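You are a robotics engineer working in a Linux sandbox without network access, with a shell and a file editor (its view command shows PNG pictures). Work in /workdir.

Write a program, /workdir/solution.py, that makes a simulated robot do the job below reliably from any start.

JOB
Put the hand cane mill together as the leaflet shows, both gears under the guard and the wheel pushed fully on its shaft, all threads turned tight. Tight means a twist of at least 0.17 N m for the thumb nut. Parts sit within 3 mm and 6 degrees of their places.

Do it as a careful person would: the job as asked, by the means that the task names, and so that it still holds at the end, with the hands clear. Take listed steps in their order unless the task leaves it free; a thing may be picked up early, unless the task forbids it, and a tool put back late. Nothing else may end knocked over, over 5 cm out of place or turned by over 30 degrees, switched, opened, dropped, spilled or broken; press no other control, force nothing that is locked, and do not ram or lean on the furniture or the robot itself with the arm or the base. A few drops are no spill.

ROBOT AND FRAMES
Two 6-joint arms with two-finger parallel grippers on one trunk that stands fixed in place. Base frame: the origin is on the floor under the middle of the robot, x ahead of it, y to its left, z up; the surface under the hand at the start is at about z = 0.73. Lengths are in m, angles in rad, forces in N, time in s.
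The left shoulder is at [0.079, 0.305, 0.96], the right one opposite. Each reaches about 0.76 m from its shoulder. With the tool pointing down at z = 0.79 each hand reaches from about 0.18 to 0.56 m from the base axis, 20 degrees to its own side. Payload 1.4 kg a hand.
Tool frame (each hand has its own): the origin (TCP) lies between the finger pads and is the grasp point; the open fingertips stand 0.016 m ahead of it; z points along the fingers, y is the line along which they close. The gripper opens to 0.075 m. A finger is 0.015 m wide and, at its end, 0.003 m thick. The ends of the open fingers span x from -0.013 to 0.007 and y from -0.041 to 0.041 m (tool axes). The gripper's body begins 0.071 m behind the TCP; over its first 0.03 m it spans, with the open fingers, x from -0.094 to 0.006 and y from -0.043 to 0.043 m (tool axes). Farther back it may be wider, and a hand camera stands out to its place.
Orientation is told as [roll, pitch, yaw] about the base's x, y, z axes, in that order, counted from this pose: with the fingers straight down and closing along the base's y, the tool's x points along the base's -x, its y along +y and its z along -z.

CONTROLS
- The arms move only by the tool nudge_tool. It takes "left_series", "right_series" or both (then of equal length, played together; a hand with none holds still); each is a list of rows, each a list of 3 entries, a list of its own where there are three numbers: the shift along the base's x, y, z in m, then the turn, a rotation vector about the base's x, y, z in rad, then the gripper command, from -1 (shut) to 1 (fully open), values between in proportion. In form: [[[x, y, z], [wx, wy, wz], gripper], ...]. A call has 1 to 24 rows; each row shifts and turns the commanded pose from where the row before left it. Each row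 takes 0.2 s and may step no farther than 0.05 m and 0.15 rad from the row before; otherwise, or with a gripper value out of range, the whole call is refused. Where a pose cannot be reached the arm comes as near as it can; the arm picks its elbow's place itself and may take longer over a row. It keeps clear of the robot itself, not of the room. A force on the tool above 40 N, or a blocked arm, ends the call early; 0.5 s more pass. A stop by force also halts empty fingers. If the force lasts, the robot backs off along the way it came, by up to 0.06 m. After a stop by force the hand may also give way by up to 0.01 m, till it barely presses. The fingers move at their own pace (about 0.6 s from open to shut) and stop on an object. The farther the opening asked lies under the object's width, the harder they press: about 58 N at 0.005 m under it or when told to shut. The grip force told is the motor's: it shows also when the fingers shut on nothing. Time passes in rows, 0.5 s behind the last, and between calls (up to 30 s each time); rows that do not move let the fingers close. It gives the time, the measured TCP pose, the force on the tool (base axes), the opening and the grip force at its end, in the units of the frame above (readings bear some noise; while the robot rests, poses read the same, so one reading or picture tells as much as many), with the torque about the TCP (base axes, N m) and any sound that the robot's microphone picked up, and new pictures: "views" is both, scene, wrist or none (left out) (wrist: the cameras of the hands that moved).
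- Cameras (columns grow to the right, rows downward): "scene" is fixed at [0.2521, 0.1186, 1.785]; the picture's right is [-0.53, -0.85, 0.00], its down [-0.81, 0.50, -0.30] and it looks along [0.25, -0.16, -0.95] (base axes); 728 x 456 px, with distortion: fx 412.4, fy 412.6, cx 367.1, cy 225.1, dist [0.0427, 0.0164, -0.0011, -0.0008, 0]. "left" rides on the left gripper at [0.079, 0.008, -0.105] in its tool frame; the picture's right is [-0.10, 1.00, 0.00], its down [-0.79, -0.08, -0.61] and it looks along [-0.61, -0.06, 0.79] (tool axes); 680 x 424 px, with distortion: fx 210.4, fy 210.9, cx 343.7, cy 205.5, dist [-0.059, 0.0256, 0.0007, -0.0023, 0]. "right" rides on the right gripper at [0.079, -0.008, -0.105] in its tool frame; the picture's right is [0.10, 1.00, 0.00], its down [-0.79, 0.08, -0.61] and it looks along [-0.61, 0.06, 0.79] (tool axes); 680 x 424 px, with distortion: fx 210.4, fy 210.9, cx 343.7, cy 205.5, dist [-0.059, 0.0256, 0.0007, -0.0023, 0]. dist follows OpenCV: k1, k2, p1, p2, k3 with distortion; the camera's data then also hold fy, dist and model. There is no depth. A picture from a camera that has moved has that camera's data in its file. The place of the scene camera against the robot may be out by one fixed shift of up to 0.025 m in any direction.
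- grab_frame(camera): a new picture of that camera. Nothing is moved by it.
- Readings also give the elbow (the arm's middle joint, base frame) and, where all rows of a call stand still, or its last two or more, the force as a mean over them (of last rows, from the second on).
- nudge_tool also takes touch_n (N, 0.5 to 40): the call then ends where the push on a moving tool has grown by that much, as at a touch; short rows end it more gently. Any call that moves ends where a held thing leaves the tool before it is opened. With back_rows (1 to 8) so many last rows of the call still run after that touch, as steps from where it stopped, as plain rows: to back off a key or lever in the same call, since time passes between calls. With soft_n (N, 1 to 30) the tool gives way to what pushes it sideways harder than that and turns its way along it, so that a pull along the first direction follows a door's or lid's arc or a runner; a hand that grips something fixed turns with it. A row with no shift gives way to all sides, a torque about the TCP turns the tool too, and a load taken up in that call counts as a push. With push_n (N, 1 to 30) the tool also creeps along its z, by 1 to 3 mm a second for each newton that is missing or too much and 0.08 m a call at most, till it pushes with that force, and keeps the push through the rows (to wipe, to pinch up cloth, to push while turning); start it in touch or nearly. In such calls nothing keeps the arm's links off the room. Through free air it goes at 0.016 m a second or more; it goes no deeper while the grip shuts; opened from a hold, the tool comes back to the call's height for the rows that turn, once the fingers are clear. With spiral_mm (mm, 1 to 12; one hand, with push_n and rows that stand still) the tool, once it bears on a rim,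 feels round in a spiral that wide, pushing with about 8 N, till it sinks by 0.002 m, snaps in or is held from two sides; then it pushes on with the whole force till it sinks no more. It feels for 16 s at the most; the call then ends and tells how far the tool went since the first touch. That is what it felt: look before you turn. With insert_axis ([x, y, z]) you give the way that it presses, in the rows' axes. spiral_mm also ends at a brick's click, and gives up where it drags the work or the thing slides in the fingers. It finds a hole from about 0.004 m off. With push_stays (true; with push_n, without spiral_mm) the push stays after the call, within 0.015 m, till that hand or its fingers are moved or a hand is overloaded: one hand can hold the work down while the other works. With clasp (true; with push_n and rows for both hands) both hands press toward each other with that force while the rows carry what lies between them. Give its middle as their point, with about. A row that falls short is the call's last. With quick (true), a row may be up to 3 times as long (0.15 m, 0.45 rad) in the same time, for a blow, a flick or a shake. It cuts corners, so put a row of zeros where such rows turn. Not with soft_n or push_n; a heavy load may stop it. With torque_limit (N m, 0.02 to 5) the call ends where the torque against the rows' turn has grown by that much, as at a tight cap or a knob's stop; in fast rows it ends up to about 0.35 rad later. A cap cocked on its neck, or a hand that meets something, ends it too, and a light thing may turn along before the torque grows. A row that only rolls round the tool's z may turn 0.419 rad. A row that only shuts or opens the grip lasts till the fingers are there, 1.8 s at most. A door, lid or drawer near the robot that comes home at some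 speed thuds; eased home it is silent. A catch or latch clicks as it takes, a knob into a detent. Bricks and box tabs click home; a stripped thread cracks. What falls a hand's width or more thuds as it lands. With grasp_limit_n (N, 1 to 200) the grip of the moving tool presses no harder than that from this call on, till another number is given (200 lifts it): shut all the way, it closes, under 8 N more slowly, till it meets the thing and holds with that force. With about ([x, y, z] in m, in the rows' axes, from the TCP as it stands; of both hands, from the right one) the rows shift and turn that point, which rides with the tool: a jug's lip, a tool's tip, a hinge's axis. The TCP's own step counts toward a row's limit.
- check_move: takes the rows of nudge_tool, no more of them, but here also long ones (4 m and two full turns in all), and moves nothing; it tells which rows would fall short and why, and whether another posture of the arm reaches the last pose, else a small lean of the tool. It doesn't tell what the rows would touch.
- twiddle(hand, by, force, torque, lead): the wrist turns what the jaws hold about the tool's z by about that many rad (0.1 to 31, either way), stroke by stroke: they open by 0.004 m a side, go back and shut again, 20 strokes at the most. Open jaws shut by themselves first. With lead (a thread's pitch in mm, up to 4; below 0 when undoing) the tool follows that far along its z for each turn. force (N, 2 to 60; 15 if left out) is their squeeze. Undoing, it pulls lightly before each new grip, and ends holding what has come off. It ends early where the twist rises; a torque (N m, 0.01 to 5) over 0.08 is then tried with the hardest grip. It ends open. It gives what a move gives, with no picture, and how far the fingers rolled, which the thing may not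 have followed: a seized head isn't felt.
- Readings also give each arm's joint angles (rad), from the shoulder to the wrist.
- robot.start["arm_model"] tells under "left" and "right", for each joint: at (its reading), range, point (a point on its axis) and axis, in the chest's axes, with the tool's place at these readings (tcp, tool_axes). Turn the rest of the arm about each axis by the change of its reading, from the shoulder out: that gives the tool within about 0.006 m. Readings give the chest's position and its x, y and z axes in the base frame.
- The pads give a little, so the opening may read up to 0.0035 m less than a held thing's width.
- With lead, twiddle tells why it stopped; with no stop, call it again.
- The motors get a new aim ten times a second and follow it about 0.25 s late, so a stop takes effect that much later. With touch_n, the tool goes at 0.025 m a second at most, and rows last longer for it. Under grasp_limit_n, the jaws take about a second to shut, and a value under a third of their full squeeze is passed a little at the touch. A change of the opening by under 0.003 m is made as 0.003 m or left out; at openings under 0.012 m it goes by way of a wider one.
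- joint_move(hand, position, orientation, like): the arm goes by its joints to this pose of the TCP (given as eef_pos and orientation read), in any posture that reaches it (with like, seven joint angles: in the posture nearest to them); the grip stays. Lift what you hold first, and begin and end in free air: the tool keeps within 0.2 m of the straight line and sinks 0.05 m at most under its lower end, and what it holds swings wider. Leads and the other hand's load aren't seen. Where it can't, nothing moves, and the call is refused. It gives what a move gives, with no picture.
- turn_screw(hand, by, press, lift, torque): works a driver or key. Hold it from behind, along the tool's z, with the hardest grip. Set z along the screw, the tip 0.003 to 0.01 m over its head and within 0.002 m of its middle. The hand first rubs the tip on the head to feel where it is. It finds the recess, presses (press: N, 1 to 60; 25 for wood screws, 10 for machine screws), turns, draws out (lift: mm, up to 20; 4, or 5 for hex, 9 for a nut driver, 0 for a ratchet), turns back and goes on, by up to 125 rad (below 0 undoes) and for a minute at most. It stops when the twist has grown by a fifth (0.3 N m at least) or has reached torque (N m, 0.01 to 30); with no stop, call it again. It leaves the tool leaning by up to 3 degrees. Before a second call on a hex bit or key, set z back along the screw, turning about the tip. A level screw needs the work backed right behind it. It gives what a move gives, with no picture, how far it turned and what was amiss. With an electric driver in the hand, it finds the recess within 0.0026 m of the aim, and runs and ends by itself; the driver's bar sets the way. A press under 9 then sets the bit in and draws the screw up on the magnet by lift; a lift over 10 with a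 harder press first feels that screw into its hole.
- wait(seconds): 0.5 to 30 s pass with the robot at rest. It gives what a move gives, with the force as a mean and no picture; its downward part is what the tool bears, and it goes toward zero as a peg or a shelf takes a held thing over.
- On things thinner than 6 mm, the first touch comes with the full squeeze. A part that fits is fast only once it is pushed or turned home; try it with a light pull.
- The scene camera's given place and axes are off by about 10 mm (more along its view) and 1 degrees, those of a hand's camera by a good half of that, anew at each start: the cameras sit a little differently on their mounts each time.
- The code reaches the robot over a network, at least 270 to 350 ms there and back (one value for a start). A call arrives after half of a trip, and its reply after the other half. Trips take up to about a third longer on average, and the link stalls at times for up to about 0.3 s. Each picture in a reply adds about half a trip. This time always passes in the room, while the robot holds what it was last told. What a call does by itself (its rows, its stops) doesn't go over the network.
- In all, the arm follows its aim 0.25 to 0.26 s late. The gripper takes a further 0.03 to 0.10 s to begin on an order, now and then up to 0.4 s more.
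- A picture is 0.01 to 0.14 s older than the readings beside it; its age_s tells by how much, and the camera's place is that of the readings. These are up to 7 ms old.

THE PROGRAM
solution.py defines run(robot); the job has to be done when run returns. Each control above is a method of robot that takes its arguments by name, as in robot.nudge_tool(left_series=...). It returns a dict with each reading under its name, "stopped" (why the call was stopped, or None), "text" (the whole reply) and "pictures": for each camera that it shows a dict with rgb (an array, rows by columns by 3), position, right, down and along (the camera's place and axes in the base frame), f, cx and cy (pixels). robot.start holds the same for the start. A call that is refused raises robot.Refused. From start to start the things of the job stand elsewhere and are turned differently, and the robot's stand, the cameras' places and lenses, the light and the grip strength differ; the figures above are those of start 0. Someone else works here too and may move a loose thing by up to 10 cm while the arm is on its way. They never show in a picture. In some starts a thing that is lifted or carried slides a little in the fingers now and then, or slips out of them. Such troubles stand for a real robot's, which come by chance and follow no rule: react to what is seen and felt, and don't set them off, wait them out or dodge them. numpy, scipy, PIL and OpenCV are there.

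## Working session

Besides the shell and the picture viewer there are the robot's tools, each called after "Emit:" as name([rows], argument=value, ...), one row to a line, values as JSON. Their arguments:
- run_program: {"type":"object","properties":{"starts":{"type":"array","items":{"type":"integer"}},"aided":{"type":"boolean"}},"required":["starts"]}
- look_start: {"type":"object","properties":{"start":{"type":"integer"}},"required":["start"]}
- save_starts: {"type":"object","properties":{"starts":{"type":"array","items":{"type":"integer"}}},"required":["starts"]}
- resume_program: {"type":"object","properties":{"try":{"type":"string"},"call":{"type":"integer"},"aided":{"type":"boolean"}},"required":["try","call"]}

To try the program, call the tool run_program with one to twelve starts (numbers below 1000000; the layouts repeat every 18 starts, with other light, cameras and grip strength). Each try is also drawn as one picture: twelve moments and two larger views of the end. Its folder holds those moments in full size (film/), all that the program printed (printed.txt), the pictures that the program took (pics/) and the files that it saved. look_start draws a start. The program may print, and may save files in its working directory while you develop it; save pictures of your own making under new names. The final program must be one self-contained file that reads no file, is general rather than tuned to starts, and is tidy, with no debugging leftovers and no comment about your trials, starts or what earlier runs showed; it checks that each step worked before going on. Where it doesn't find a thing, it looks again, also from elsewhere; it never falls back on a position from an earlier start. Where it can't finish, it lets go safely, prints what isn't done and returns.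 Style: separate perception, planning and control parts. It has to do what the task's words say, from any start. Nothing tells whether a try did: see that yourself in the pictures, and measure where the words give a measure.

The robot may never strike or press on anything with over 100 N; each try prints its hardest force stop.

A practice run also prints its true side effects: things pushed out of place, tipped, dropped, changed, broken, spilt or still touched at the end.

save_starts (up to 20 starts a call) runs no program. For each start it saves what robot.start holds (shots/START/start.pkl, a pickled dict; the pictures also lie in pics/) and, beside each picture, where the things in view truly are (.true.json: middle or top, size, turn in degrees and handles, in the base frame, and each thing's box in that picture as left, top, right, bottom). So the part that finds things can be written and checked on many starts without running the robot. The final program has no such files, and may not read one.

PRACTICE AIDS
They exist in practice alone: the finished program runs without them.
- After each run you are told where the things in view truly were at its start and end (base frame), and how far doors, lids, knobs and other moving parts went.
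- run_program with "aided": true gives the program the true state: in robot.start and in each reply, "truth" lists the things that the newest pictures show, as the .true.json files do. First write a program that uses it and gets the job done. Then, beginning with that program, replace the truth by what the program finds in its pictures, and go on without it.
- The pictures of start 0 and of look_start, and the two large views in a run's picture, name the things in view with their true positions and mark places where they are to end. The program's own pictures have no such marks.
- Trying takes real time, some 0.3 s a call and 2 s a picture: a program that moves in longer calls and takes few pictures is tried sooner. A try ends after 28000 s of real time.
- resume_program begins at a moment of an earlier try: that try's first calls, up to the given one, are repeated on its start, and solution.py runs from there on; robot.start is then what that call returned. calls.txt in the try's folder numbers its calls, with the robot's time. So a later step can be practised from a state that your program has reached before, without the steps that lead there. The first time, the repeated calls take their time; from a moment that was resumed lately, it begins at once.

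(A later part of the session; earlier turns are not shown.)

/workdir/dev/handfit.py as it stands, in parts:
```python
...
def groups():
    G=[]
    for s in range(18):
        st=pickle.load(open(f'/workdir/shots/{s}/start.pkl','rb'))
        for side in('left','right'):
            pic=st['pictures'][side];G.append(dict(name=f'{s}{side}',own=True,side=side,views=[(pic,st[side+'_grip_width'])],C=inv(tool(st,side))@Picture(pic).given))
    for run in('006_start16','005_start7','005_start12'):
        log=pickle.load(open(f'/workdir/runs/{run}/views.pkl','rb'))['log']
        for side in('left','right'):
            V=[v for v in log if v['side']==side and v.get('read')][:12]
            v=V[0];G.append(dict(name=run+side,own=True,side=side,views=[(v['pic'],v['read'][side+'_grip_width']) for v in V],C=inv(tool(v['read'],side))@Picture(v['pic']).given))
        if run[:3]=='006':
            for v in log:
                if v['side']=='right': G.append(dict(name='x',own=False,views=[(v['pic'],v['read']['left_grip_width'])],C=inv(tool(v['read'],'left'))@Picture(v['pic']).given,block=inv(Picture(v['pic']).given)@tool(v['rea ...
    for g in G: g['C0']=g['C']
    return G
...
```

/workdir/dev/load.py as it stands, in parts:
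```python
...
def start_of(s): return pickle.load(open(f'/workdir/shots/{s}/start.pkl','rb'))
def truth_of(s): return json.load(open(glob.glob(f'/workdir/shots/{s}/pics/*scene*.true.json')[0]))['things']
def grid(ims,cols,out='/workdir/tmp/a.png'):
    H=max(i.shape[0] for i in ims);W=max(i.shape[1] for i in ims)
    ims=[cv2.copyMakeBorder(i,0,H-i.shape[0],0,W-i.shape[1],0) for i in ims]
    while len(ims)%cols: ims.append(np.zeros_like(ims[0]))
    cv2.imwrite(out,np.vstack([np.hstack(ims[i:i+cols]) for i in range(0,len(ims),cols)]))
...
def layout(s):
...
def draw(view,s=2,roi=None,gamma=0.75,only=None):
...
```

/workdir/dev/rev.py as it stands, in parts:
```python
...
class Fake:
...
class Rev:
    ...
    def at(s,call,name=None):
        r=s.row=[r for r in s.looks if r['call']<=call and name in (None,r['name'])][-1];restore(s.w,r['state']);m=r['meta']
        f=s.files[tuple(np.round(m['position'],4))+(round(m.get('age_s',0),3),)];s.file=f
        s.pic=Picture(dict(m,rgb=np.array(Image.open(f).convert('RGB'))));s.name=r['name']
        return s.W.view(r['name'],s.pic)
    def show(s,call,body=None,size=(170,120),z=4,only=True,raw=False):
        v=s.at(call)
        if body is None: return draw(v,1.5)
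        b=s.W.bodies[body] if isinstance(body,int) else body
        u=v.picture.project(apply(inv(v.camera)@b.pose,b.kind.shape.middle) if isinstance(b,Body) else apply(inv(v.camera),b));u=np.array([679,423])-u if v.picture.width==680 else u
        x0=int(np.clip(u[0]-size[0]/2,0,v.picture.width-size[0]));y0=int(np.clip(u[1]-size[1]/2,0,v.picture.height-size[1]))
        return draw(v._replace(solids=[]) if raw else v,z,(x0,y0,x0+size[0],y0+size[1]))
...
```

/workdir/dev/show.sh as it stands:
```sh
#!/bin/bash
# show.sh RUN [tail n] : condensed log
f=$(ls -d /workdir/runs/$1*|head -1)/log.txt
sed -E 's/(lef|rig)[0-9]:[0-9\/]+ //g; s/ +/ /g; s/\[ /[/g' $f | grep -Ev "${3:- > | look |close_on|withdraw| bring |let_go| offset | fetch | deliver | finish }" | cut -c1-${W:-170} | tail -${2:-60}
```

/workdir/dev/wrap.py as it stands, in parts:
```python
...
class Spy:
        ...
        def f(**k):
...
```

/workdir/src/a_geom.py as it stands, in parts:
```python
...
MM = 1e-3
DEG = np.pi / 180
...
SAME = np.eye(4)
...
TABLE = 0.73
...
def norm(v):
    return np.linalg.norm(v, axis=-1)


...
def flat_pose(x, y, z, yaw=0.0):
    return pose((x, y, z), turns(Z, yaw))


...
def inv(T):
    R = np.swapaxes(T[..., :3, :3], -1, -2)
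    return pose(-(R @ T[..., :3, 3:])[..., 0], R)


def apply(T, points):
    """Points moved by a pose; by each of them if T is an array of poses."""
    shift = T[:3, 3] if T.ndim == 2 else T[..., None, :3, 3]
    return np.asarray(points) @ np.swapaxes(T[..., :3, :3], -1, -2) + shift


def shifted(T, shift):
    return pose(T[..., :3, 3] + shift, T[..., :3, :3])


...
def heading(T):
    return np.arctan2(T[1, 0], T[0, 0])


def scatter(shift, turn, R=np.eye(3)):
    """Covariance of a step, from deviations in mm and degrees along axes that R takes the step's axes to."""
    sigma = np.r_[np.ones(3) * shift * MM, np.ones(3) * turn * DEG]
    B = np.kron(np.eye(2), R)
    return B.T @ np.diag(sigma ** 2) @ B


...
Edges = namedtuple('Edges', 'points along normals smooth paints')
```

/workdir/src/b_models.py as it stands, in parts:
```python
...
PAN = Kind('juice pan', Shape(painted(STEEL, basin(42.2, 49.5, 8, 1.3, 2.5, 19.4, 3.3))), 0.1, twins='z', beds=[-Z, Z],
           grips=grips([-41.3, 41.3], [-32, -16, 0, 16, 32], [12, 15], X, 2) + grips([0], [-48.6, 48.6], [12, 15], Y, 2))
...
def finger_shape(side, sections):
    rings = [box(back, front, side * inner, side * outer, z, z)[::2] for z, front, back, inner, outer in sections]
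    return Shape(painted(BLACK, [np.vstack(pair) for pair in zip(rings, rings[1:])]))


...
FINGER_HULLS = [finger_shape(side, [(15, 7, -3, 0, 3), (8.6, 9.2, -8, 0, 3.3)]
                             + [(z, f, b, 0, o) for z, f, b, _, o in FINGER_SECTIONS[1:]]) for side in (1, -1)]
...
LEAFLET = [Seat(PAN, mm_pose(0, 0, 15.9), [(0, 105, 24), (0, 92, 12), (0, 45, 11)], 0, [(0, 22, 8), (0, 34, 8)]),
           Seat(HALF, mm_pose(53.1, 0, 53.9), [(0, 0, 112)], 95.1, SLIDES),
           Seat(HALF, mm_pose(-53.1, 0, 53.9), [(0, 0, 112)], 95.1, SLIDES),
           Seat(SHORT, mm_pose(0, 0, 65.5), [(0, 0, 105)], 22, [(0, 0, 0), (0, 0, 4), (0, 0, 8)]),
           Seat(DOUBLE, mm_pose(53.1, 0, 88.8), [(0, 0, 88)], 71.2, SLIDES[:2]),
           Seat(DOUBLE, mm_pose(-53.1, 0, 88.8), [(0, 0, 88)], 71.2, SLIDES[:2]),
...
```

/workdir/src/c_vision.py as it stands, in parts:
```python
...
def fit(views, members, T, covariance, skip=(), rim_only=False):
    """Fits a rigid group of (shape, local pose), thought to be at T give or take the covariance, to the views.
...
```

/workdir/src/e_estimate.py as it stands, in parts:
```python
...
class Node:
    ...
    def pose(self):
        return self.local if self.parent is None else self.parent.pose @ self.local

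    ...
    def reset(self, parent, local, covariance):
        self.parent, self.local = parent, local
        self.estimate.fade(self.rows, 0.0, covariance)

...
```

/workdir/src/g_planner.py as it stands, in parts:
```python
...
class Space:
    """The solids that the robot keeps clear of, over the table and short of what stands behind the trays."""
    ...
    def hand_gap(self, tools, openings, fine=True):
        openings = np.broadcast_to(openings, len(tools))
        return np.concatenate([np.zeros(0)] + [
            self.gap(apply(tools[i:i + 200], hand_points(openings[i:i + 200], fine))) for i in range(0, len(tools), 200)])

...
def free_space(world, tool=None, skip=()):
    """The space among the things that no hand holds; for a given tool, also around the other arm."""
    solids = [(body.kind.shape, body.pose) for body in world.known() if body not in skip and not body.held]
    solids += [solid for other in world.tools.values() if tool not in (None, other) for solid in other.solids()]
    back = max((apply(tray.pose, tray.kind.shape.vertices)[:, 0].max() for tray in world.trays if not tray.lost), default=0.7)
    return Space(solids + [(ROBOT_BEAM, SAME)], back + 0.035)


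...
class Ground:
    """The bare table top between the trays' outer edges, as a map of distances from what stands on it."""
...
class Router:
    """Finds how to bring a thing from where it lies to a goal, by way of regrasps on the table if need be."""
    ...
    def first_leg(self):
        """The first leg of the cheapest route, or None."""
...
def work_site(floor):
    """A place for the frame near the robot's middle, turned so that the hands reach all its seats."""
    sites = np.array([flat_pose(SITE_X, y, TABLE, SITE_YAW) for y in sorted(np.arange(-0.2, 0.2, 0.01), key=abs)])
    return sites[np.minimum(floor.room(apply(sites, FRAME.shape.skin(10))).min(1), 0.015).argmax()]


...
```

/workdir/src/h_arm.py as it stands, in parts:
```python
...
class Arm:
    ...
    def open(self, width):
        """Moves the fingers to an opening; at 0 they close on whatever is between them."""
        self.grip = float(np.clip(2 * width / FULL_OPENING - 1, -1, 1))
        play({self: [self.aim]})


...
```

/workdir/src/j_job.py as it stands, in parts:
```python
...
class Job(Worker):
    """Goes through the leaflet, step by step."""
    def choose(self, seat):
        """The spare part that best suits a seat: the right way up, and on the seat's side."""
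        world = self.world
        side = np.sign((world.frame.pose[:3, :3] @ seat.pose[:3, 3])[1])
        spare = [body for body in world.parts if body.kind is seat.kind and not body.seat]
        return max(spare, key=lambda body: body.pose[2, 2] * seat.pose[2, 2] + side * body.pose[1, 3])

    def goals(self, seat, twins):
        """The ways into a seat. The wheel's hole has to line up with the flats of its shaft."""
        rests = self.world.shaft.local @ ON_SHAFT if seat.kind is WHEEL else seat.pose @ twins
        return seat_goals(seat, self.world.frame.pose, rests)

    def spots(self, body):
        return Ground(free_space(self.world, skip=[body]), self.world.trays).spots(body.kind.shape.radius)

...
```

```bash
cd /workdir
for r in 012_start1 012_start3; do grep -h TRUTH runs/$r/log.txt | sed -E 's/ +/ /g; s/\[ /[/g' | grep -o "^[0-9]* \|jui\[[^]]*\]t[0-9]*" | tr '\n' ' '; echo; done
cat > tmp/pan.py <<'E'
exec(open('/workdir/dev/rev.py').read())
import copy
def variant(mask):
    s=copy.copy(PAN.shape);e=PAN.shape.edges;m=mask(e.points*1e3);s.__dict__['edges']=Edges(*[v[m] for v in e]);return s
outer=lambda p:np.maximum(abs(p[:,0])-42.2,abs(p[:,1])-49.5)>-.6
V={'all':variant(lambda p:p[:,2]>-9),'top':variant(lambda p:p[:,2]>19),'nofloor':variant(lambda p:(p[:,2]>19)|(abs(p[:,2]-2.5)>.2)),}
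for run in ('012_start1','012_start3'):
    R=Rev(run);n=0
    for r in R.looks:
        if r['name']=='scene' or not r['truth']: continue
        T=r['truth'];t=[t for t in T if t['name']=='juice pan'];f=[t for t in T if t['name']=='cane mill frame']
        if not t or not f or r['call']>330 : continue
        v=R.at(r['call']);b=R.W.bodies[8];F=R.W.frame;f=f[0];TF=flat_pose(*f['centre'][:2],TABLE,f['yaw']*DEG)
        tr=apply(inv(TF),t[0]['centre'])*1e3
        if norm(tr[:2])>130 or norm(v.camera[:3,3]-b.pose[:3,3])>.3: continue
        out=[]
        for k,s in V.items():
            g=fit([v],[(s,SAME)],b.pose,scatter((2,2,.3 if not b.held else 1.5),(.3,.3,2) if not b.held else 1.5),[b])
            out.append('%s %.2f/%3d %s'%(k,g.score,g.count,np.round(apply(inv(F.pose)@g.pose,PAN.shape.middle)*1e3-tr,1)) if g.count else '')
        n+=1
        if g.count>60 and n%2: print(r['call'],'H' if b.held else ' ',tr.round(),'cam',(apply(inv(F.pose),v.camera[:3,3])*1e3).round(),*out)
E
python tmp/pan.py | sed -E 's/ +/ /g'
```

```text
18  59  128  jui[3 -2 26]t0 180  jui[3 -2 26]t0 280  jui[3 -2 26]t0 320  jui[3 -2 26]t0 496  jui[3 -1 26]t0 555  jui[3 -1 26]t0 611  jui[3 -1 26]t0 661  jui[3 -1 26]t0 701  jui[3 -1 26]t0 813  jui[3 -1 26]t0 
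19  92  214  jui[2 -1 26]t0 260  jui[2 -1 26]t0 331  jui[2 -1 26]t0 372  jui[2 -1 26]t0 420  jui[2 -1 26]t0 475  jui[2 -1 26]t0 522  jui[2 -1 26]t0 556  jui[2 -1 26]t0 630  jui[2 -1 26]t0 684  jui[2 -1 26]t0 
78 H [ 1. 107. 48.] cam [-126. 160. 109.] all 0.75/429 [-0.6 -0.4 0.6] top 0.78/265 [-1.3 -0.4 0.7] nofloor 0.75/384 [-0.6 -0.4 0.5]
85 H [ 2. 93. 37.] cam [-125. 149. 96.] all 0.75/438 [-0.9 0.3 0.4] top 0.79/264 [-1.4 0. 0.4] nofloor 0.77/382 [-0.8 0.2 0.3]
94 [ 2. 35. 31.] cam [-127. 91. 134.] all 0.77/285 [ 0.6 0.1 -0.8] top 0.79/179 [ 0.9 0.7 -0.9] nofloor 0.76/245 [ 0.7 0.2 -0.7]
99 [ 2. 35. 31.] cam [-111. 151. 118.] all 0.76/282 [-0.4 0.8 0.1] top 0.80/175 [-0.5 0.6 0. ] nofloor 0.74/239 [-0.3 0.7 0.1]
116 [ 2. -1. 26.] cam [-95. 128. 120.] all 0.76/259 [-0.5 1.8 1.1] top 0.79/166 [-0.5 1.9 1.2] nofloor 0.77/222 [-0.5 1.8 1.2]
128 [ 3. -2. 26.] cam [-110. 141. 100.] all 0.75/207 [0. 0.8 0.4] top 0.80/135 [0.1 1.1 0.5] nofloor 0.73/180 [0.1 0.8 0.4]
152 [ 3. -2. 26.] cam [ 58. -143. 163.] all 0.81/160 [-0.3 -0.1 0.5] top 0.84/113 [-0.4 0.3 0.4] nofloor 0.83/116 [-0. 0.2 0.4]
162 [ 3. -2. 26.] cam [ 57. -142. 164.] all 0.82/162 [-0. -0.4 0.7] top 0.84/112 [-0.5 0.1 0.6] nofloor 0.84/113 [-0.2 0.1 0.6]
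176 [ 3. -2. 26.] cam [ 58. -140. 103.] all 0.73/378 [-0.2 -0.9 0.8] top 0.76/265 [ 0.6 -1.1 0.9] nofloor 0.73/315 [ 0.2 -1. 0.8]
248 [ 3. -2. 26.] cam [-62. 3. 306.] all 0.71/165 [ 0.5 -0.4 0.5] top 0.77/101 [ 0.1 -0.7 0.5] nofloor 0.74/114 [ 0.1 -0.9 0.6]
260 [ 3. -2. 26.] cam [-62. 4. 294.] all 0.75/166 [ 0.3 -0.3 0.5] top 0.79/103 [ 0.5 -1. 0.6] nofloor 0.78/108 [ 0.7 -0.8 0.5]
276 [ 3. -2. 26.] cam [-62. 5. 195.] all 0.78/245 [ 0.8 -0.3 0.6] top 0.82/179 [ 0.4 -0.4 0.6] nofloor 0.77/192 [ 0.4 -0.3 0.6]
297 [ 3. -2. 26.] cam [-122. -30. 239.] all 0.76/116 [-0.2 -0.9 0.8] top 0.81/ 77 [ 0.6 -1.5 0.8] nofloor 0.76/ 84 [ 0.1 -1.6 0.7]
309 [ 3. -2. 26.] cam [-120. -31. 158.] all 0.78/ 94 [-0.5 -0.9 0.6] top 0.85/ 65 [-0.3 -0.6 0.7] nofloor 0.84/ 71 [-0.7 -0.6 0.7]
320 [ 3. -2. 26.] cam [-133. -46. 182.] all 0.74/132 [-0.4 -0.7 0.9] top 0.82/ 84 [-0.6 -1. 1. ] nofloor 0.74/100 [-0.7 -0.9 0.8]
133 H [ -1. 107. 50.] cam [-95. 162. 162.] all 0.72/428 [ 0. -0.3 -1. ] top 0.76/266 [-0.5 0.2 -0.3] nofloor 0.73/361 [-0.2 -0.1 -0.7]
140 H [-0. 93. 37.] cam [-94. 145. 150.] all 0.73/431 [ 0.1 -1.4 -1.3] top 0.76/264 [-0.4 -0.8 -0.6] nofloor 0.73/357 [ 0.1 -1.7 -1.1]
148 [-1. 30. 30.] cam [-95. 88. 189.] all 0.73/271 [-1.4 -0.3 2.3] top 0.77/174 [-1.1 -0.4 2.3] nofloor 0.74/227 [-1.2 -0.3 2.3]
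153 [-1. 30. 30.] cam [-108. 151. 123.] all 0.76/266 [-0.7 0.2 1.6] top 0.79/165 [-1.3 0.4 1.7] nofloor 0.76/225 [-1. 0.3 1.6]
170 [ 1. 3. 29.] cam [-95. 135. 125.] all 0.75/264 [ 2. -1.2 -1. ] top 0.78/158 [ 2.2 -1.1 -0.9] nofloor 0.77/226 [ 2.2 -1.2 -1. ]
183 [ 2. -1. 26.] cam [-110. 148. 110.] all 0.75/214 [ 1.4 -0.4 -0.2] top 0.79/142 [1.1 0.1 0. ] nofloor 0.76/193 [ 1.7 -0.4 -0.1]
188 [ 2. -1. 26.] cam [-100. 153. 122.] all 0.59/172 [ 1.4 -0.6 -0.8] top 0.72/104 [ 1.2 -0.2 -0.6] nofloor 0.63/147 [ 1.5 -0.8 -0.8]
203 [ 2. -1. 26.] cam [-81. 155. 147.] all 0.71/249 [ 0.7 0. -0.5] top 0.77/153 [ 1.3 -0.4 -0.4] nofloor 0.75/213 [ 1. 0. -0.4]
214 [ 2. -1. 26.] cam [-84. 167. 139.] all 0.71/233 [-0.2 -0. 1. ] top 0.77/145 [0.2 0.4 0.6] nofloor 0.74/198 [0.1 0.4 0.6]
239 [ 2. -1. 26.] cam [ 61. -133. 165.] all 0.77/172 [ 0.3 -0.5 0.5] top 0.83/119 [ 0.3 -0.1 0.4] nofloor 0.82/120 [ 0.3 -0.2 0.4]
256 [ 2. -1. 26.] cam [ 63. -133. 79.] all 0.74/367 [-0.1 -0.8 0.4] top 0.78/258 [-0. -1.2 0.5] nofloor 0.75/311 [ 0. -0.9 0.4]
291 [ 2. -1. 26.] cam [-161. 82. 196.] all 0.68/ 67 [-0.1 -0.1 0.2] top 0.76/ 44 [-0. 0.2 0.2] nofloor 0.72/ 69 [-0.2 -0.2 0.2]
311 [ 2. -1. 26.] cam [-65. 11. 296.] all 0.73/144 [ 1.3 -1.1 0.3] top 0.77/ 91 [ 1.6 -2.3 0.3] nofloor 0.75/ 97 [ 1.6 -1.8 0.4]
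327 [ 2. -1. 26.] cam [-64. 11. 203.] all 0.75/240 [ 1.5 -0.7 0.5] top 0.79/156 [ 1.3 -0.7 0.5] nofloor 0.76/168 [ 1.2 -0.7 0.6]
```

```bash
cd /workdir && W=190 dev/show.sh 012_start1 2000 'zzz' | awk '$1>=180 && $1<=222' | cut -c1-150; echo; W=130 dev/show.sh 012_start1 2000 | awk '$1>=320 && $1<=500' | head -30; grep -h -o "^[0-9]* .*[0-9]L" runs/01[2-6]*/log.txt | sed -E 's/ +/ /g' | cut -c1-220
```

```text
180 look right fra0:75/338 jui8:81/160 gea9:67/127 sho7:50/40 han17:62/348 fee10:66/90 lon15:52/102 dou4:56/54 hal3:54/20 *hal11:69/62
180 OFFSET half bearing [0.3 -0.3 0.4] 0.3
180 = True
180 TRUTH jui[3 -2 26]t0 hal[53 0 54]t0 F[0.34, -0.004]-60.0
180 CHECKPOINT 2 call 180 t 189 cpu 31
180 install half bearing
180 fetch half_bearing3 half bearing 
180 route L 3.4
180 pick half_bearing3 left w23 g[0. 7.8 12.7] z[0 21 -98] seat
181 > r 13 p [308.7 -246.4 1016.1] lag [0.1 0.7 0.1] [0.2 0.1 -0.5] F [0.1 0.1 -0.7] w 36.4
181 close_on half_bearing3 left w23 g[0. 7.8 12.7] z[0 21 -98] seat
182 > l 1 p [291. 413.1 965.6] lag [-0.4 -0.2 1.4] [0.2 0.1 0.1] F [0.1 -0.4 0.1] w 43.6
183 > l 13 p [442.7 245.9 799.6] lag [1.9 1.2 1.2] [-0. -0.2 0.5] F [-3.2 0.4 1.4] w 43.6
184 look left sho7:59/266 fee10:61/163 gea9:50/27 dou4:72/217 hal5:73/162 han17:69/234 thu6:79/117 *hal3:71/157
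185 > l 5 p [442.8 246.4 800.2] lag [1.7 0.7 0.5] [0.1 -0.1 0.6] F [1.4 0.7 0.3] w 43.6
186 > l 5 p [445.2 247. 800.6] lag [-0.8 0.1 0.1] [0.2 0.1 -0.2] F [-0.4 0.3 0.7] w 43.6
187 > l 5 p [443.4 247.2 781.3] lag [1. -0.2 -0.6] [-0.1 -0.3 -0.3] F [-2.8 0.5 0.1] w 43.6
188 look left sho7:59/290 fee10:73/130 dou4:72/239 hal5:75/181 thu6:80/98 han17:69/172 *hal3:70/170
189 > l 5 p [445. 246.8 762.3] lag [-0.6 0.3 0.4] [-0. -0.1 -0.2] F [0.6 0.9 1.6] w 43.6
190 look left sho7:59/305 fee10:78/55 dou4:75/277 hal5:77/213 han17:71/133 thu6:84/53 *hal3:70/186
191 > l 5 p [444.6 246.8 760.8] lag [-0.2 0.3 -0.1] [-0.1 0. -0.2] F [0.4 0.1 1.7] w 43.6
192 > l 1 p [444.8 247.5 760. ] lag [-0.3 -0.6 0.8] [-0.1 0.1 -0.1] F [1.2 -0.7 3.1] w 28.8
193 > l 1 p [444.9 247.4 760.2] lag [-0.4 -0.5 0.6] [-0.1 0.1 -0.1] F [0. 0.5 0.8] w 43.8
194 > l 7 p [445. 248. 797.5] lag [-0.2 -0.4 2.7] [0. -0. 0.] F [0.8 -0.5 -0.8] w 43.8
194 TROUBLE close_on the fingers did not close well on the half bearing
194 TROUBLE pick the fingers did not close well on the half bearing
194 TROUBLE fetch the fingers did not close well on the half bearing
194 recover
194 fetch half_bearing3 half bearing 
194 route L 5.0
194 pick half_bearing3 left w23 g[0. 7.8 12.7] z[0 21 -98] seat
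194 close_on half_bearing3 left w23 g[0. 7.8 12.7] z[0 21 -98] seat
195 > l 1 p [445.1 248. 797.6] lag [-0.3 -0.4 2.6] [0. -0. 0.] F [-0.3 -0.4 -1.6] w 43.8
196 > l 2 p [444.4 246.5 798.3] lag [0.1 0.6 2.4] [-0.1 0.1 -0.1] F [2.5 0.5 -1.7] w 43.8
197 look left sho7:61/267 fee10:65/163 gea9:70/26 dou4:70/217 hal5:75/165 thu6:80/119 han17:69/200 *hal3:73/156
198 > l 5 p [442.8 246.2 800.5] lag [1.6 0.9 0.2] [-0.1 -0.1 -0.1] F [1.1 -0.1 0.4] w 43.8
199 > l 5 p [444.1 247.1 781.2] lag [0.3 0. -0.5] [-0.2 0.1 -0.2] F [0. -0.2 0.7] w 43.8
200 look left sho7:61/291 fee10:71/136 dou4:70/237 hal5:77/186 thu6:83/91 han17:67/171 *hal3:71/169
201 > l 5 p [444.7 246.8 763.2] lag [-0.4 0.4 -0.6] [-0.1 0. -0.2] F [0.2 0.3 0.1] w 43.8
202 look left sho7:57/308 fee10:78/65 dou4:76/273 hal5:80/207 han17:70/145 thu6:84/55 *hal3:69/181
203 > l 5 p [444.4 247.7 760.6] lag [-0. -0.3 0. ] [0.2 0.3 0.1] F [-1.2 -0.1 0.9] w 43.8
204 > l 1 p [444.4 247.7 760.6] lag [-0. -0.1 0. ] [0. 0.1 0. ] F [0.4 -0.1 0.6] w 28.8
205 > l 1 p [445.2 247.7 760.3] lag [-0.8 -0.1 0.3] [0.1 -0.1 -0. ] F [-2.4 0. 0.8] w 43.8
206 > l 7 p [445.7 247.6 797.8] lag [-0.6 0.3 2.5] [0. -0.3 -0.1] F [-0.4 0.4 -1.1] w 43.8
206 TROUBLE close_on the fingers did not close well on the half bearing
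206 TROUBLE pick the fingers did not close well on the half bearing
206 TROUBLE fetch the fingers did not close well on the half bearing
206 recover
206 fetch half_bearing3 half bearing 
206 route LL 5.9
206 pick half_bearing3 left w23 g[0. -4.5 10.8] z[0 74 -67] to [330. 390. 741.8]
206 close_on half_bearing3 left w23 g[0. -4.5 10.8] z[0 74 -67] to [330. 390. 741.8]
207 > l 1 p [446. 247.6 798.1] lag [-0.9 0.3 2.2] [0.1 -0.2 -0.1] F [0.5 0.4 -0.7] w 43.8
208 > l 12 p [430.7 245.1 796.8] lag [1.5 1.2 2.1] [0.2 -0.5 0.1] F [1.9 -0.4 -1.1] w 43.8
209 look left sho7:59/195 fee10:68/124 gea9:55/156 dou4:71/264 hal5:72/198 han17:69/177 thu6:79/77 *hal3:74/188
210 > l 5 p [430.1 246.2 798.3] lag [1.4 0.2 0.8] [-0.3 -0.2 0.4] F [1. 0. 1.6] w 43.8
211 > l 5 p [431.2 246.4 779. ] lag [0.2 0.1 0. ] [-0.1 -0.3 0. ] F [-0.2 -0.2 2.1] w 43.8
212 look left sho7:56/152 fee10:75/127 gea9:61/173 dou4:74/271 hal5:68/199 han17:69/145 thu6:74/82 *hal3:70/187
213 > l 5 p [430.8 245.8 760. ] lag [0.5 0.9 1. ] [0.3 -0.1 -0. ] F [-0.8 -0.1 1.5] w 43.8
214 look left sho7:61/117 fee10:72/127 gea9:57/156 dou4:71/230 hal5:74/202 han17:53/127 thu6:62/80 *hal3:65/176
215 > l 5 p [431.7 246.9 758.9] lag [-0.3 -0.2 -0.1] [0.2 0.1 0. ] F [-0.8 0. 1.2] w 43.8
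216 > l 1 p [432. 246.2 759.1] lag [-0.4 0.6 -0.2] [0.2 0. -0.1] F [-2.6 0.6 2.8] w 22.4
217 > l 7 p [430.9 245.8 770. ] lag [1.1 0.5 1.2] [0.1 -0.1 0.1] F [1.1 0.2 -3. ] w 22.4
218 > l 6 p [433.1 246.5 798.8] lag [-1.1 -0.2 0.3] [0.2 0.1 -0.2] F [0.7 -0.3 -3.4] w 22.4
219 look left sho7:61/196 fee10:65/44 gea9:68/78 dou4:69/269 hal5:70/196 thu6:79/96 han17:71/145 *hal3:74/171
219 deliver half_bearing3 half bearing 
219 set_down left half_bearing3 
220 > l 22 p [328.5 383.8 785.2] lag [1.7 1.9 2.7] [0.4 -0.1 0.2] F [-1.7 0. -0.4] w 22.4
221 look left sho7:64/165 hal5:67/179 dou4:78/156 thu6:71/56 *hal3:70/172
222 > l 6 p [329.4 383.4 757.7] lag [0.9 2.2 1.1] [0.6 -0. 0.2] F [0. -0.6 0.5] w 22.4

320 OFFSET short roller [-0.3 0.5 0.9] 0.2
320 = True
320 TRUTH jui[3 -2 26]t0 hal[-53 0 54]t0 hal[53 0 54]t0 sho[-6 1 66]t90 F[0.34, -0.004]-60.0
320 CHECKPOINT 4 call 320 t 335 cpu 51
320 install double bearing
320 route R 0.8
320 pick double_bearing12 right w23 g[0. -2.4 23.3] z[0 41 -91] seat
338 insert right double_bearing12 double bearing 
343 enter right double_bearing12 double bearing 
378 OFFSET double bearing [0.5 2.7 -0.8] 0.7
378 = False
378 route L 1.3
378 pick double_bearing12 left w23 g[0. -3.5 22.7] z[0 59 -81] seat
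394 insert left double_bearing12 double bearing 
398 enter left double_bearing12 double bearing 
496 OFFSET double bearing [-1.1 -1.6 0.1] 1.7
496 = True
496 TRUTH jui[3 -1 26]t0 hal[-51 0 54]t0 hal[54 0 54]t0 dou[54 0 89]t0 sho[-5 0 66]t90 F[0.335, -0.002]-63.0
496 CHECKPOINT 5 call 496 t 526 cpu 65
496 install double bearing
496 route L 0.8
496 pick double_bearing4 left w23 g[-0. 0.6 23.8] z[0 -10 -99] seat
396 look left fra0:49/344 rig2:52/514 sho7:55/87 lon15:39/220 jui8:68/104 lef1:62/465 han17:31/342 top16:45/219 hal3:68/21 dou4:68/139 hal13:25/81L hal5:62/83 fee10:59/72 thu14:6/54L
401 look left fra0:58/328 rig2:47/506 sho7:55/90 lon15:35/249 jui8:71/112 lef1:62/457 han17:23/385L
406 look left fra0:58/335 rig2:44/519 sho7:57/92 lon15:36/248 jui8:73/114 lef1:64/455 top16:15/167L
516 look left fra0:62/385 sho7:53/143 rig2:49/465 jui8:78/247 dou12:53/64 hal3:42/25 lon15:24/170L
0 look scene rig2:72/461 lef1:62/507 fra0:63/454 lon15:66/143 gea9:63/111 top16:81/135 sho7:64/103 han17:63/219 jui8:67/140 dou12:46/48 dou4:64/59 hal13:54/42 hal3:3/49L
```

```bash
cd /workdir && W=190 dev/show.sh 012_start1 2000 'zzz' | awk '$1>=384 && $1<=398' | cut -c1-140; cat > tmp/x.py <<'E'
exec(open('/workdir/dev/rev.py').read())
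R=Rev('012_start1');last=None
for r in R.L['rows']:
    T=r.get('truth') or r.get('reply',{}).get('truth')
    if T and 300<r['call']<500:
        f=[(t['centre'][:2],t['yaw']) for t in T if t['name']=='cane mill frame']
        if f and f!=last: print(r['call'],f);last=f
grid([R.show(190,3,(200,130),3),R.show(389,12,(200,130),3)],2)
E
python tmp/x.py
```

```text
384 > l 5 p [362.4 -44.3 880.8] lag [1. -0.6 0.9] [-0.2 -0.2 0. ] F [0.7 -1.1 -0.5] w 43.6
385 > l 5 p [362.6 -44.7 864.9] lag [0.8 -0.2 -3.2] [0.2 -0.1 -0. ] F [-0.6 0.5 0.6] w 43.6
386 look left fra0:60/372 sho7:45/123 jui8:78/114 lon15:65/226 han17:75/429 hal3:61/25 hal13:75/130 dou4:77/172 hal5:77/86 thu14:82/54 *dou1
387 > l 5 p [362.5 -44.5 845. ] lag [0.5 -0.3 -1. ] [-0.1 -0.1 -0.2] F [0.4 0.9 1.9] w 43.6
388 look left fra0:60/362 sho7:50/147 jui8:79/120 lon15:62/233 hal3:60/24 han17:75/352 hal13:75/157 dou4:78/133 *dou12:78/106
389 > l 5 p [362.3 -43.7 842.1] lag [-0. -1.1 -0.1] [-0.1 0. -0.3] F [-0.1 -1.8 -0.3] w 43.6
390 > l 5 p [362.1 -45.3 841.8] lag [0.2 0.5 0.2] [0.1 0.1 -0.1] F [-0.2 0.1 0.4] w 43.6
391 > l 1 p [362.1 -45.6 841.3] lag [-0. 0.4 0.6] [-0. 0.1 0.2] F [0.5 -1.5 0.7] w 22.6
392 > l 7 p [362. -45.1 850.7] lag [0. -0.2 2.6] [0.1 -0.2 0.2] F [0. 1.2 -2.4] w 22.6
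393 > l 6 p [362.1 -45.6 879.4] lag [-0. 0.2 1.9] [-0.2 -0.4 0.3] F [0. 0.2 -3.3] w 22.6
394 look left fra0:63/355 sho7:57/109 lon15:66/268 jui8:78/119 han17:76/419 hal3:61/23 dou4:76/185 hal13:73/116 hal5:75/94 thu14:78/85 top16
394 deliver double_bearing12 double bearing 
394 insert left double_bearing12 double bearing 
394 bring left double_bearing12 double bearing 
395 > l 11 p [360.5 -45.4 929.3] lag [1.9 0.8 -0.6] [0.1 -0.4 0.2] F [-1.3 4.6 -2.5] w 22.6
396 look left fra0:49/344 sho7:55/87 lon15:39/220 jui8:68/104 han17:31/342 top16:45/219 hal3:68/21 dou4:68/139 hal13:25/81L hal5:62/83 fee10
397 > l 5 p [361.8 -43.3 929. ] lag [1. -1.2 -0.5] [-0.1 0.2 -0.3] F [-0.4 -1.6 -2.4] w 22.6
398 > l 5 p [362.9 -44.4 929.4] lag [-0.1 0. -0.9] [0. 0.1 0.1] F [-0.3 -0.4 -1. ] w 22.6
398 enter left double_bearing12 double bearing 
301 [([0.34, -0.004], -60.0)]
395 [([0.335, -0.002], -63.0)]
```

View /workdir/tmp/a.png

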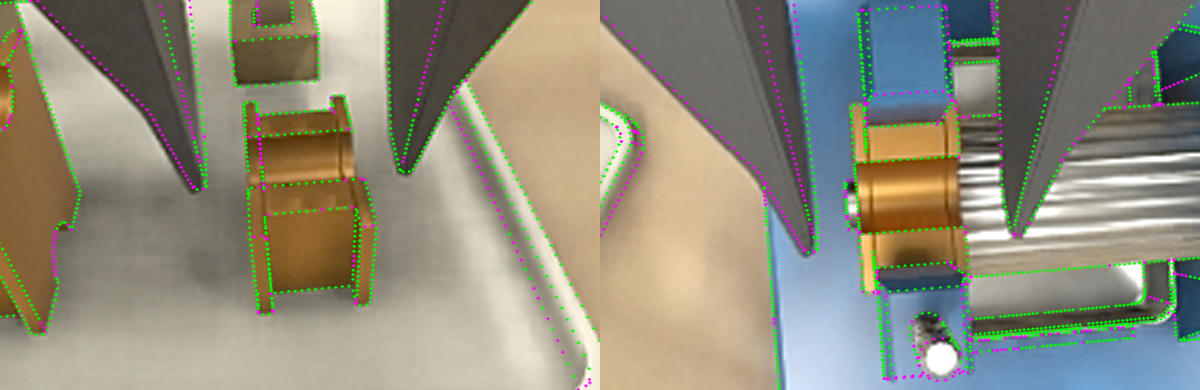

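```bash
cd /workdir && cat > tmp/x.py <<'E'
exec(open('/workdir/dev/rev.py').read())
R=Rev('012_start1')
for r in R.moves:
    if r['call'] in (192,204,216): q=r['reply'];print(r['call'],q['left_grip_width'],q['left_grasp_force'],q['text'][-330:].replace('\n',' | '),[t for t in q['truth'] if t['name']=='half bearing'][:1])
R.at(202);W=R.W;t=W.tools['left'];b=W.bodies[3]
print(inv(W.trays[0].pose)@b.pose*1e3);T=shifted(t.pose,-2.5*MM*Z);print(inv(W.trays[0].pose)@T*1e3)
for o in (.044,.036,.03,.026): print(o,[ (i,round(Space([(x.kind.shape,x.pose)],floor=0).hand_gap(T[None],o)[0]*1e3,1)) for i,x in enumerate(W.bodies) if i in(1,3,7,10)])
grid([draw(R.at(202),1.3),draw(R.at(209),1.3)],1)
E
python tmp/x.py
```

```text
192 0.0288 49.4 0.03] | right_grip_width: 0.0364 | right_grasp_force: 0.0 | right_joint angles: [0.182, 0.108, 0.0, 1.562, 1.48, 1.587, 0.106] | right_elbow: [0.108, -0.2909, 1.2221] | left joints allow a turn about the tool's z of: [2.443, -1.745] | chest position: [-0.0003, 0.0, 0.96] | chest axes: [[1.0, 0.0, 0.0001], [0.0, 1.0, 0.0], [-0.0001, 0.0, 1.0]] [{'name': 'half bearing', 'centre': [0.441, 0.239, 0.748], 'size': [0.023, 0.04, 0.024], 'yaw': -87.0, 'tilt': 0, 'foot_top_z': [0.736, 0.76]}]
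204 0.0288 50.1 .01, -0.01] | right_grip_width: 0.0364 | right_grasp_force: 0.0 | right_joint angles: [0.182, 0.108, 0.0, 1.562, 1.482, 1.587, 0.106] | right_elbow: [0.108, -0.2909, 1.2221] | left joints allow a turn about the tool's z of: [2.443, -1.745] | chest position: [-0.0002, 0.0, 0.96] | chest axes: [[1.0, 0.0, 0.0], [0.0, 1.0, 0.0], [0.0, 0.0, 1.0]] [{'name': 'half bearing', 'centre': [0.441, 0.239, 0.748], 'size': [0.023, 0.04, 0.024], 'yaw': -87.0, 'tilt': 0, 'foot_top_z': [0.736, 0.76]}]
216 0.0224 49.8 .02] | right_grip_width: 0.0364 | right_grasp_force: 0.1 | right_joint angles: [0.182, 0.106, 0.0, 1.562, 1.482, 1.587, 0.106] | right_elbow: [0.1068, -0.2911, 1.222] | left joints allow a turn about the tool's z of: [2.443, -1.745] | chest position: [-0.0003, 0.0, 0.96] | chest axes: [[1.0, 0.0, 0.0001], [0.0, 1.0, 0.0], [-0.0001, 0.0, 1.0]] [{'name': 'half bearing', 'centre': [0.441, 0.24, 0.748], 'size': [0.023, 0.04, 0.024], 'yaw': -84.0, 'tilt': 0, 'foot_top_z': [0.736, 0.76]}]
[[ 999.99   -1.43   -3.75  100.05]
 [   1.43 1000.     -0.36 -113.07]
 [   3.75    0.36  999.99   18.09]
 [   0.      0.      0.   1000.  ]]
[[    2.73 -1000.       0.34   100.87]
 [ -977.5     -2.6    210.9   -105.07]
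 [ -210.9     -0.9   -977.51    30.72]
 [    0.       0.       0.    1000.  ]]
0.044 [(1, np.float64(8.6)), (3, np.float64(9.8)), (7, np.float64(24.0)), (10, np.float64(4.5))]
0.036 [(1, np.float64(8.6)), (3, np.float64(5.8)), (7, np.float64(24.0)), (10, np.float64(4.2))]
0.03 [(1, np.float64(8.6)), (3, np.float64(2.8)), (7, np.float64(24.0)), (10, np.float64(3.8))]
0.026 [(1, np.float64(8.6)), (3, np.float64(0.8)), (7, np.float64(24.0)), (10, np.float64(3.7))]
```

View /workdir/tmp/a.png

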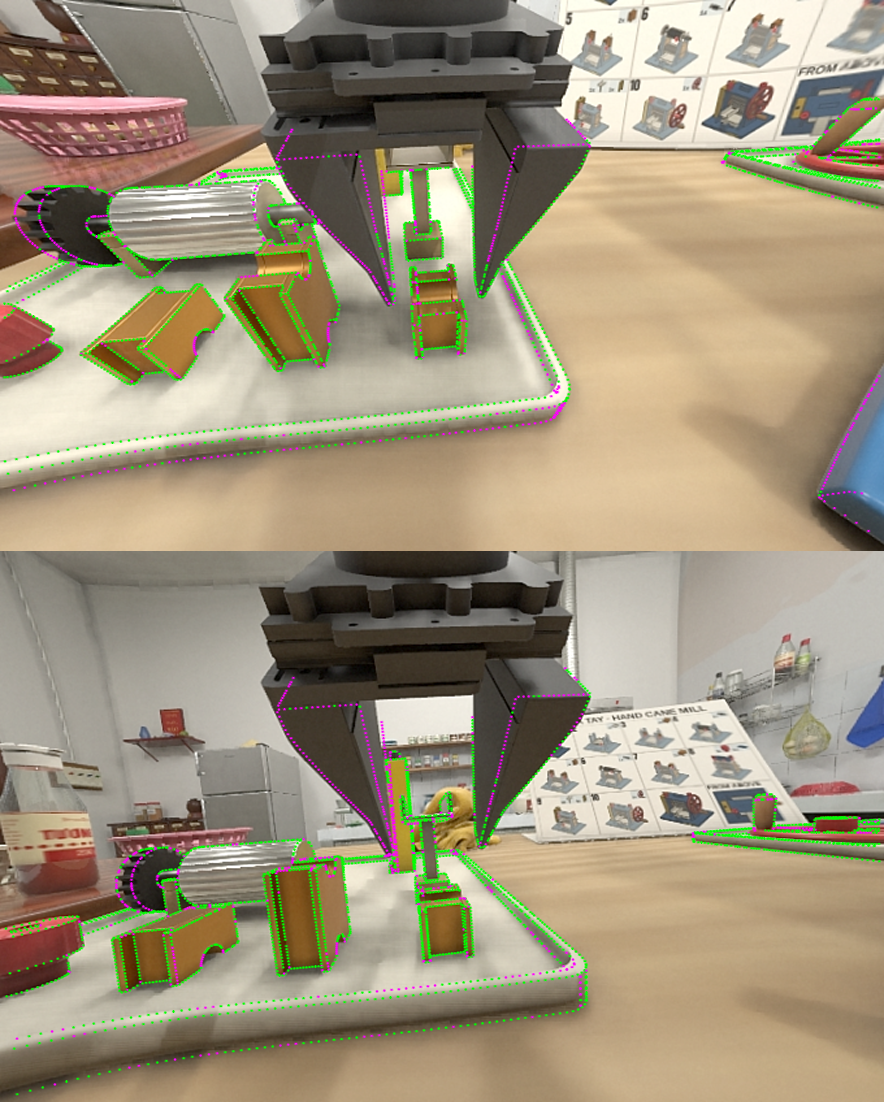

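```bash
cd /workdir && cat > tmp/routes.py <<'E'
exec(open('/workdir/dev/rev.py').read())
if len(sys.argv)>2:
    FINGER_HULLS[:]=[finger_shape(side,[(15,7,-3,0,3),(8.6,9.2,-10.4,0,3.3),(-16.1,8.6,-39,0,6),(-39.1,8.9,-66,0,16),(-52.4,8.6,-82,0,21.3),(-58.1,9.1,-88.5,0,22.5),(-64.8,9.1,-88.5,0,22.5)]) for side in (1,-1)]
s=int(sys.argv[1]);w=Job(Fake(start_of(s)));W=w.world;L,F=layout(s)
for b,(k,T) in zip([W.trays[0]]+W.parts[:8]+[W.trays[1]]+W.parts[8:],L): b.reset(None,T,scatter(1,1));b.lost=False
W.frame.lost=False;W.frame.reset(None,work_site(Ground(free_space(W,skip=[W.frame]),W.trays)),scatter(1,1))
out=[]
for seat in LEAFLET:
    b=w.choose(seat);t=time.process_time()
    r=Router(w.arms,free_space(W,skip=[b]),b.kind,b.pose,w.goals(seat,SAME[None]),w.spots(b));leg=r.first_leg()
    rel=r.hops[-1][3][0].goals[r.hops[-1][3][1]].release*1e3 if leg else None
    out.append('%s:%s%.1f%s'%(b.kind.name[:3],''.join('LR'[h[0]] for h in r.hops),r.cost,'/%d'%norm(rel) if leg and rel.any() else ''))
    b.reset(W.frame,seat.pose,scatter(1,1));b.seat=seat
print(s,*out)
E
(python tmp/routes.py 1; python tmp/routes.py 3) & (python tmp/routes.py 1 h; python tmp/routes.py 3 h) | sed 's/^/hull /'; wait
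cat > tmp/x.py <<'E'
exec(open('/workdir/dev/load.py').read())
for s in range(18):
    L,F=layout(s);t=[t for t in truth_of(s) if t['name']=='feed chute'][0]
    print(s,'chute',t['centre'],t['tilt'],t['yaw'],'in tray',(apply(inv(L[0][1]),t['centre'])*1e3)[:2].round(),'half',(apply(inv(L[0][1]),L[1][1][:3,3])*1e3).round(),'frame',F[:2,3],round(heading(F)/DEG))
E
python tmp/x.py
```

```text
1 jui:L2.7/34 hal:R2.2/12 hal:L4.7/18 sho:L0.4 dou:R0.8 dou:L0.8 lon:R0.4 hal:R1.9/15 hal:L2.8/15 top:R0.5 thu:R0.6 thu:L0.4 fee:LL3.7 gea:LL6.5 han:R0.8
hull 1 jui:L2.7/34 hal:R2.2/12 hal:L4.7/18 sho:L0.8 dou:R0.8 dou:L0.8 lon:R0.4 hal:R1.9/15 hal:L2.8/15 top:R0.5 thu:R0.6 thu:L0.4 fee:LL4.0 gea:LL6.9 han:R0.8
hull 3 jui:LL6.4/34 hal:R2.1/12 hal:LL7.6 sho:L0.9 dou:R0.8 dou:L0.8 lon:R0.4 hal:R1.9/15 hal:L2.8/15 top:R0.5 thu:R0.6 thu:L0.4 fee:LRRL13.1 gea:LR6.7 han:R0.8
3 jui:LL6.4/34 hal:R2.1/12 hal:LL7.6 sho:L0.6 dou:R0.8 dou:L0.8 lon:R0.4 hal:R1.9/15 hal:L2.8/15 top:R0.5 thu:R0.6 thu:L0.4 fee:LRRL12.9 gea:LL6.5 han:R0.8
0 chute [0.601, 0.1, 0.756] 52 -104.0 in tray [141.  45.] half [ 100. -113.   18.] frame [ 0.54 -0.09] -98
1 chute [0.524, 0.246, 0.775] 3 -87.0 in tray [ 99. -28.] half [ 101. -111.   18.] frame [0.56 0.02] -63
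2 chute [0.526, 0.142, 0.775] 3 -90.0 in tray [ 98. -29.] half [184. -22.  12.] frame [ 0.56 -0.11] -168
3 chute [0.658, 0.207, 0.752] 84 105.0 in tray [133.  53.] half [168. -96.  12.] frame [0.53 0.02] 70
4 chute [0.687, 0.209, 0.743] 77 11.0 in tray [285.  70.] half [  99. -114.   18.] frame [0.49 0.2 ] -14
5 chute [0.59, 0.186, 0.749] 91 105.0 in tray [154.  35.] half [179. -97.  12.] frame [0.55 0.01] 163
6 chute [0.729, -0.019, 0.743] 77 -60.0 in tray [260. 171.] half [187.  -0.  12.] frame [ 0.5  -0.08] 107
7 chute [0.584, 0.227, 0.752] 85 96.0 in tray [113.  29.] half [173. -87.  12.] frame [0.5  0.01] -75
8 chute [0.639, 0.156, 0.751] 82 70.0 in tray [138.   6.] half [ 167. -154.   12.] frame [ 0.59 -0.05] -23
9 chute [0.543, 0.241, 0.749] 77 32.0 in tray [ 99. -12.] half [104. -99.  18.] frame [0.53 0.03] -120
10 chute [0.67, 0.207, 0.743] 77 -24.0 in tray [256.  50.] half [ 132. -109.   18.] frame [0.5  0.12] -12
11 chute [0.671, 0.211, 0.749] 91 62.0 in tray [179.  59.] half [104. -92.  18.] frame [0.49 0.09] 117
12 chute [0.721, 0.094, 0.743] 77 -118.0 in tray [343. 139.] half [211. -67.  12.] frame [0.51 0.08] 88
13 chute [0.705, 0.281, 0.749] 91 75.0 in tray [159. 100.] half [185. -46.  12.] frame [0.5  0.09] 75
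14 chute [0.689, 0.317, 0.749] 91 61.0 in tray [162.  80.] half [126. -51.  18.] frame [0.5  0.19] 8
15 chute [0.718, 0.157, 0.743] 77 32.0 in tray [233. 113.] half [ 107. -114.   18.] frame [0.52 0.09] -148
16 chute [0.576, 0.392, 0.775] 3 -90.0 in tray [ 98. -29.] half [ 100. -113.   18.] frame [0.49 0.16] -111
17 chute [0.661, 0.164, 0.743] 77 -11.0 in tray [177.  48.] half [ 101. -112.   18.] frame [0.51 0.05] 179
```

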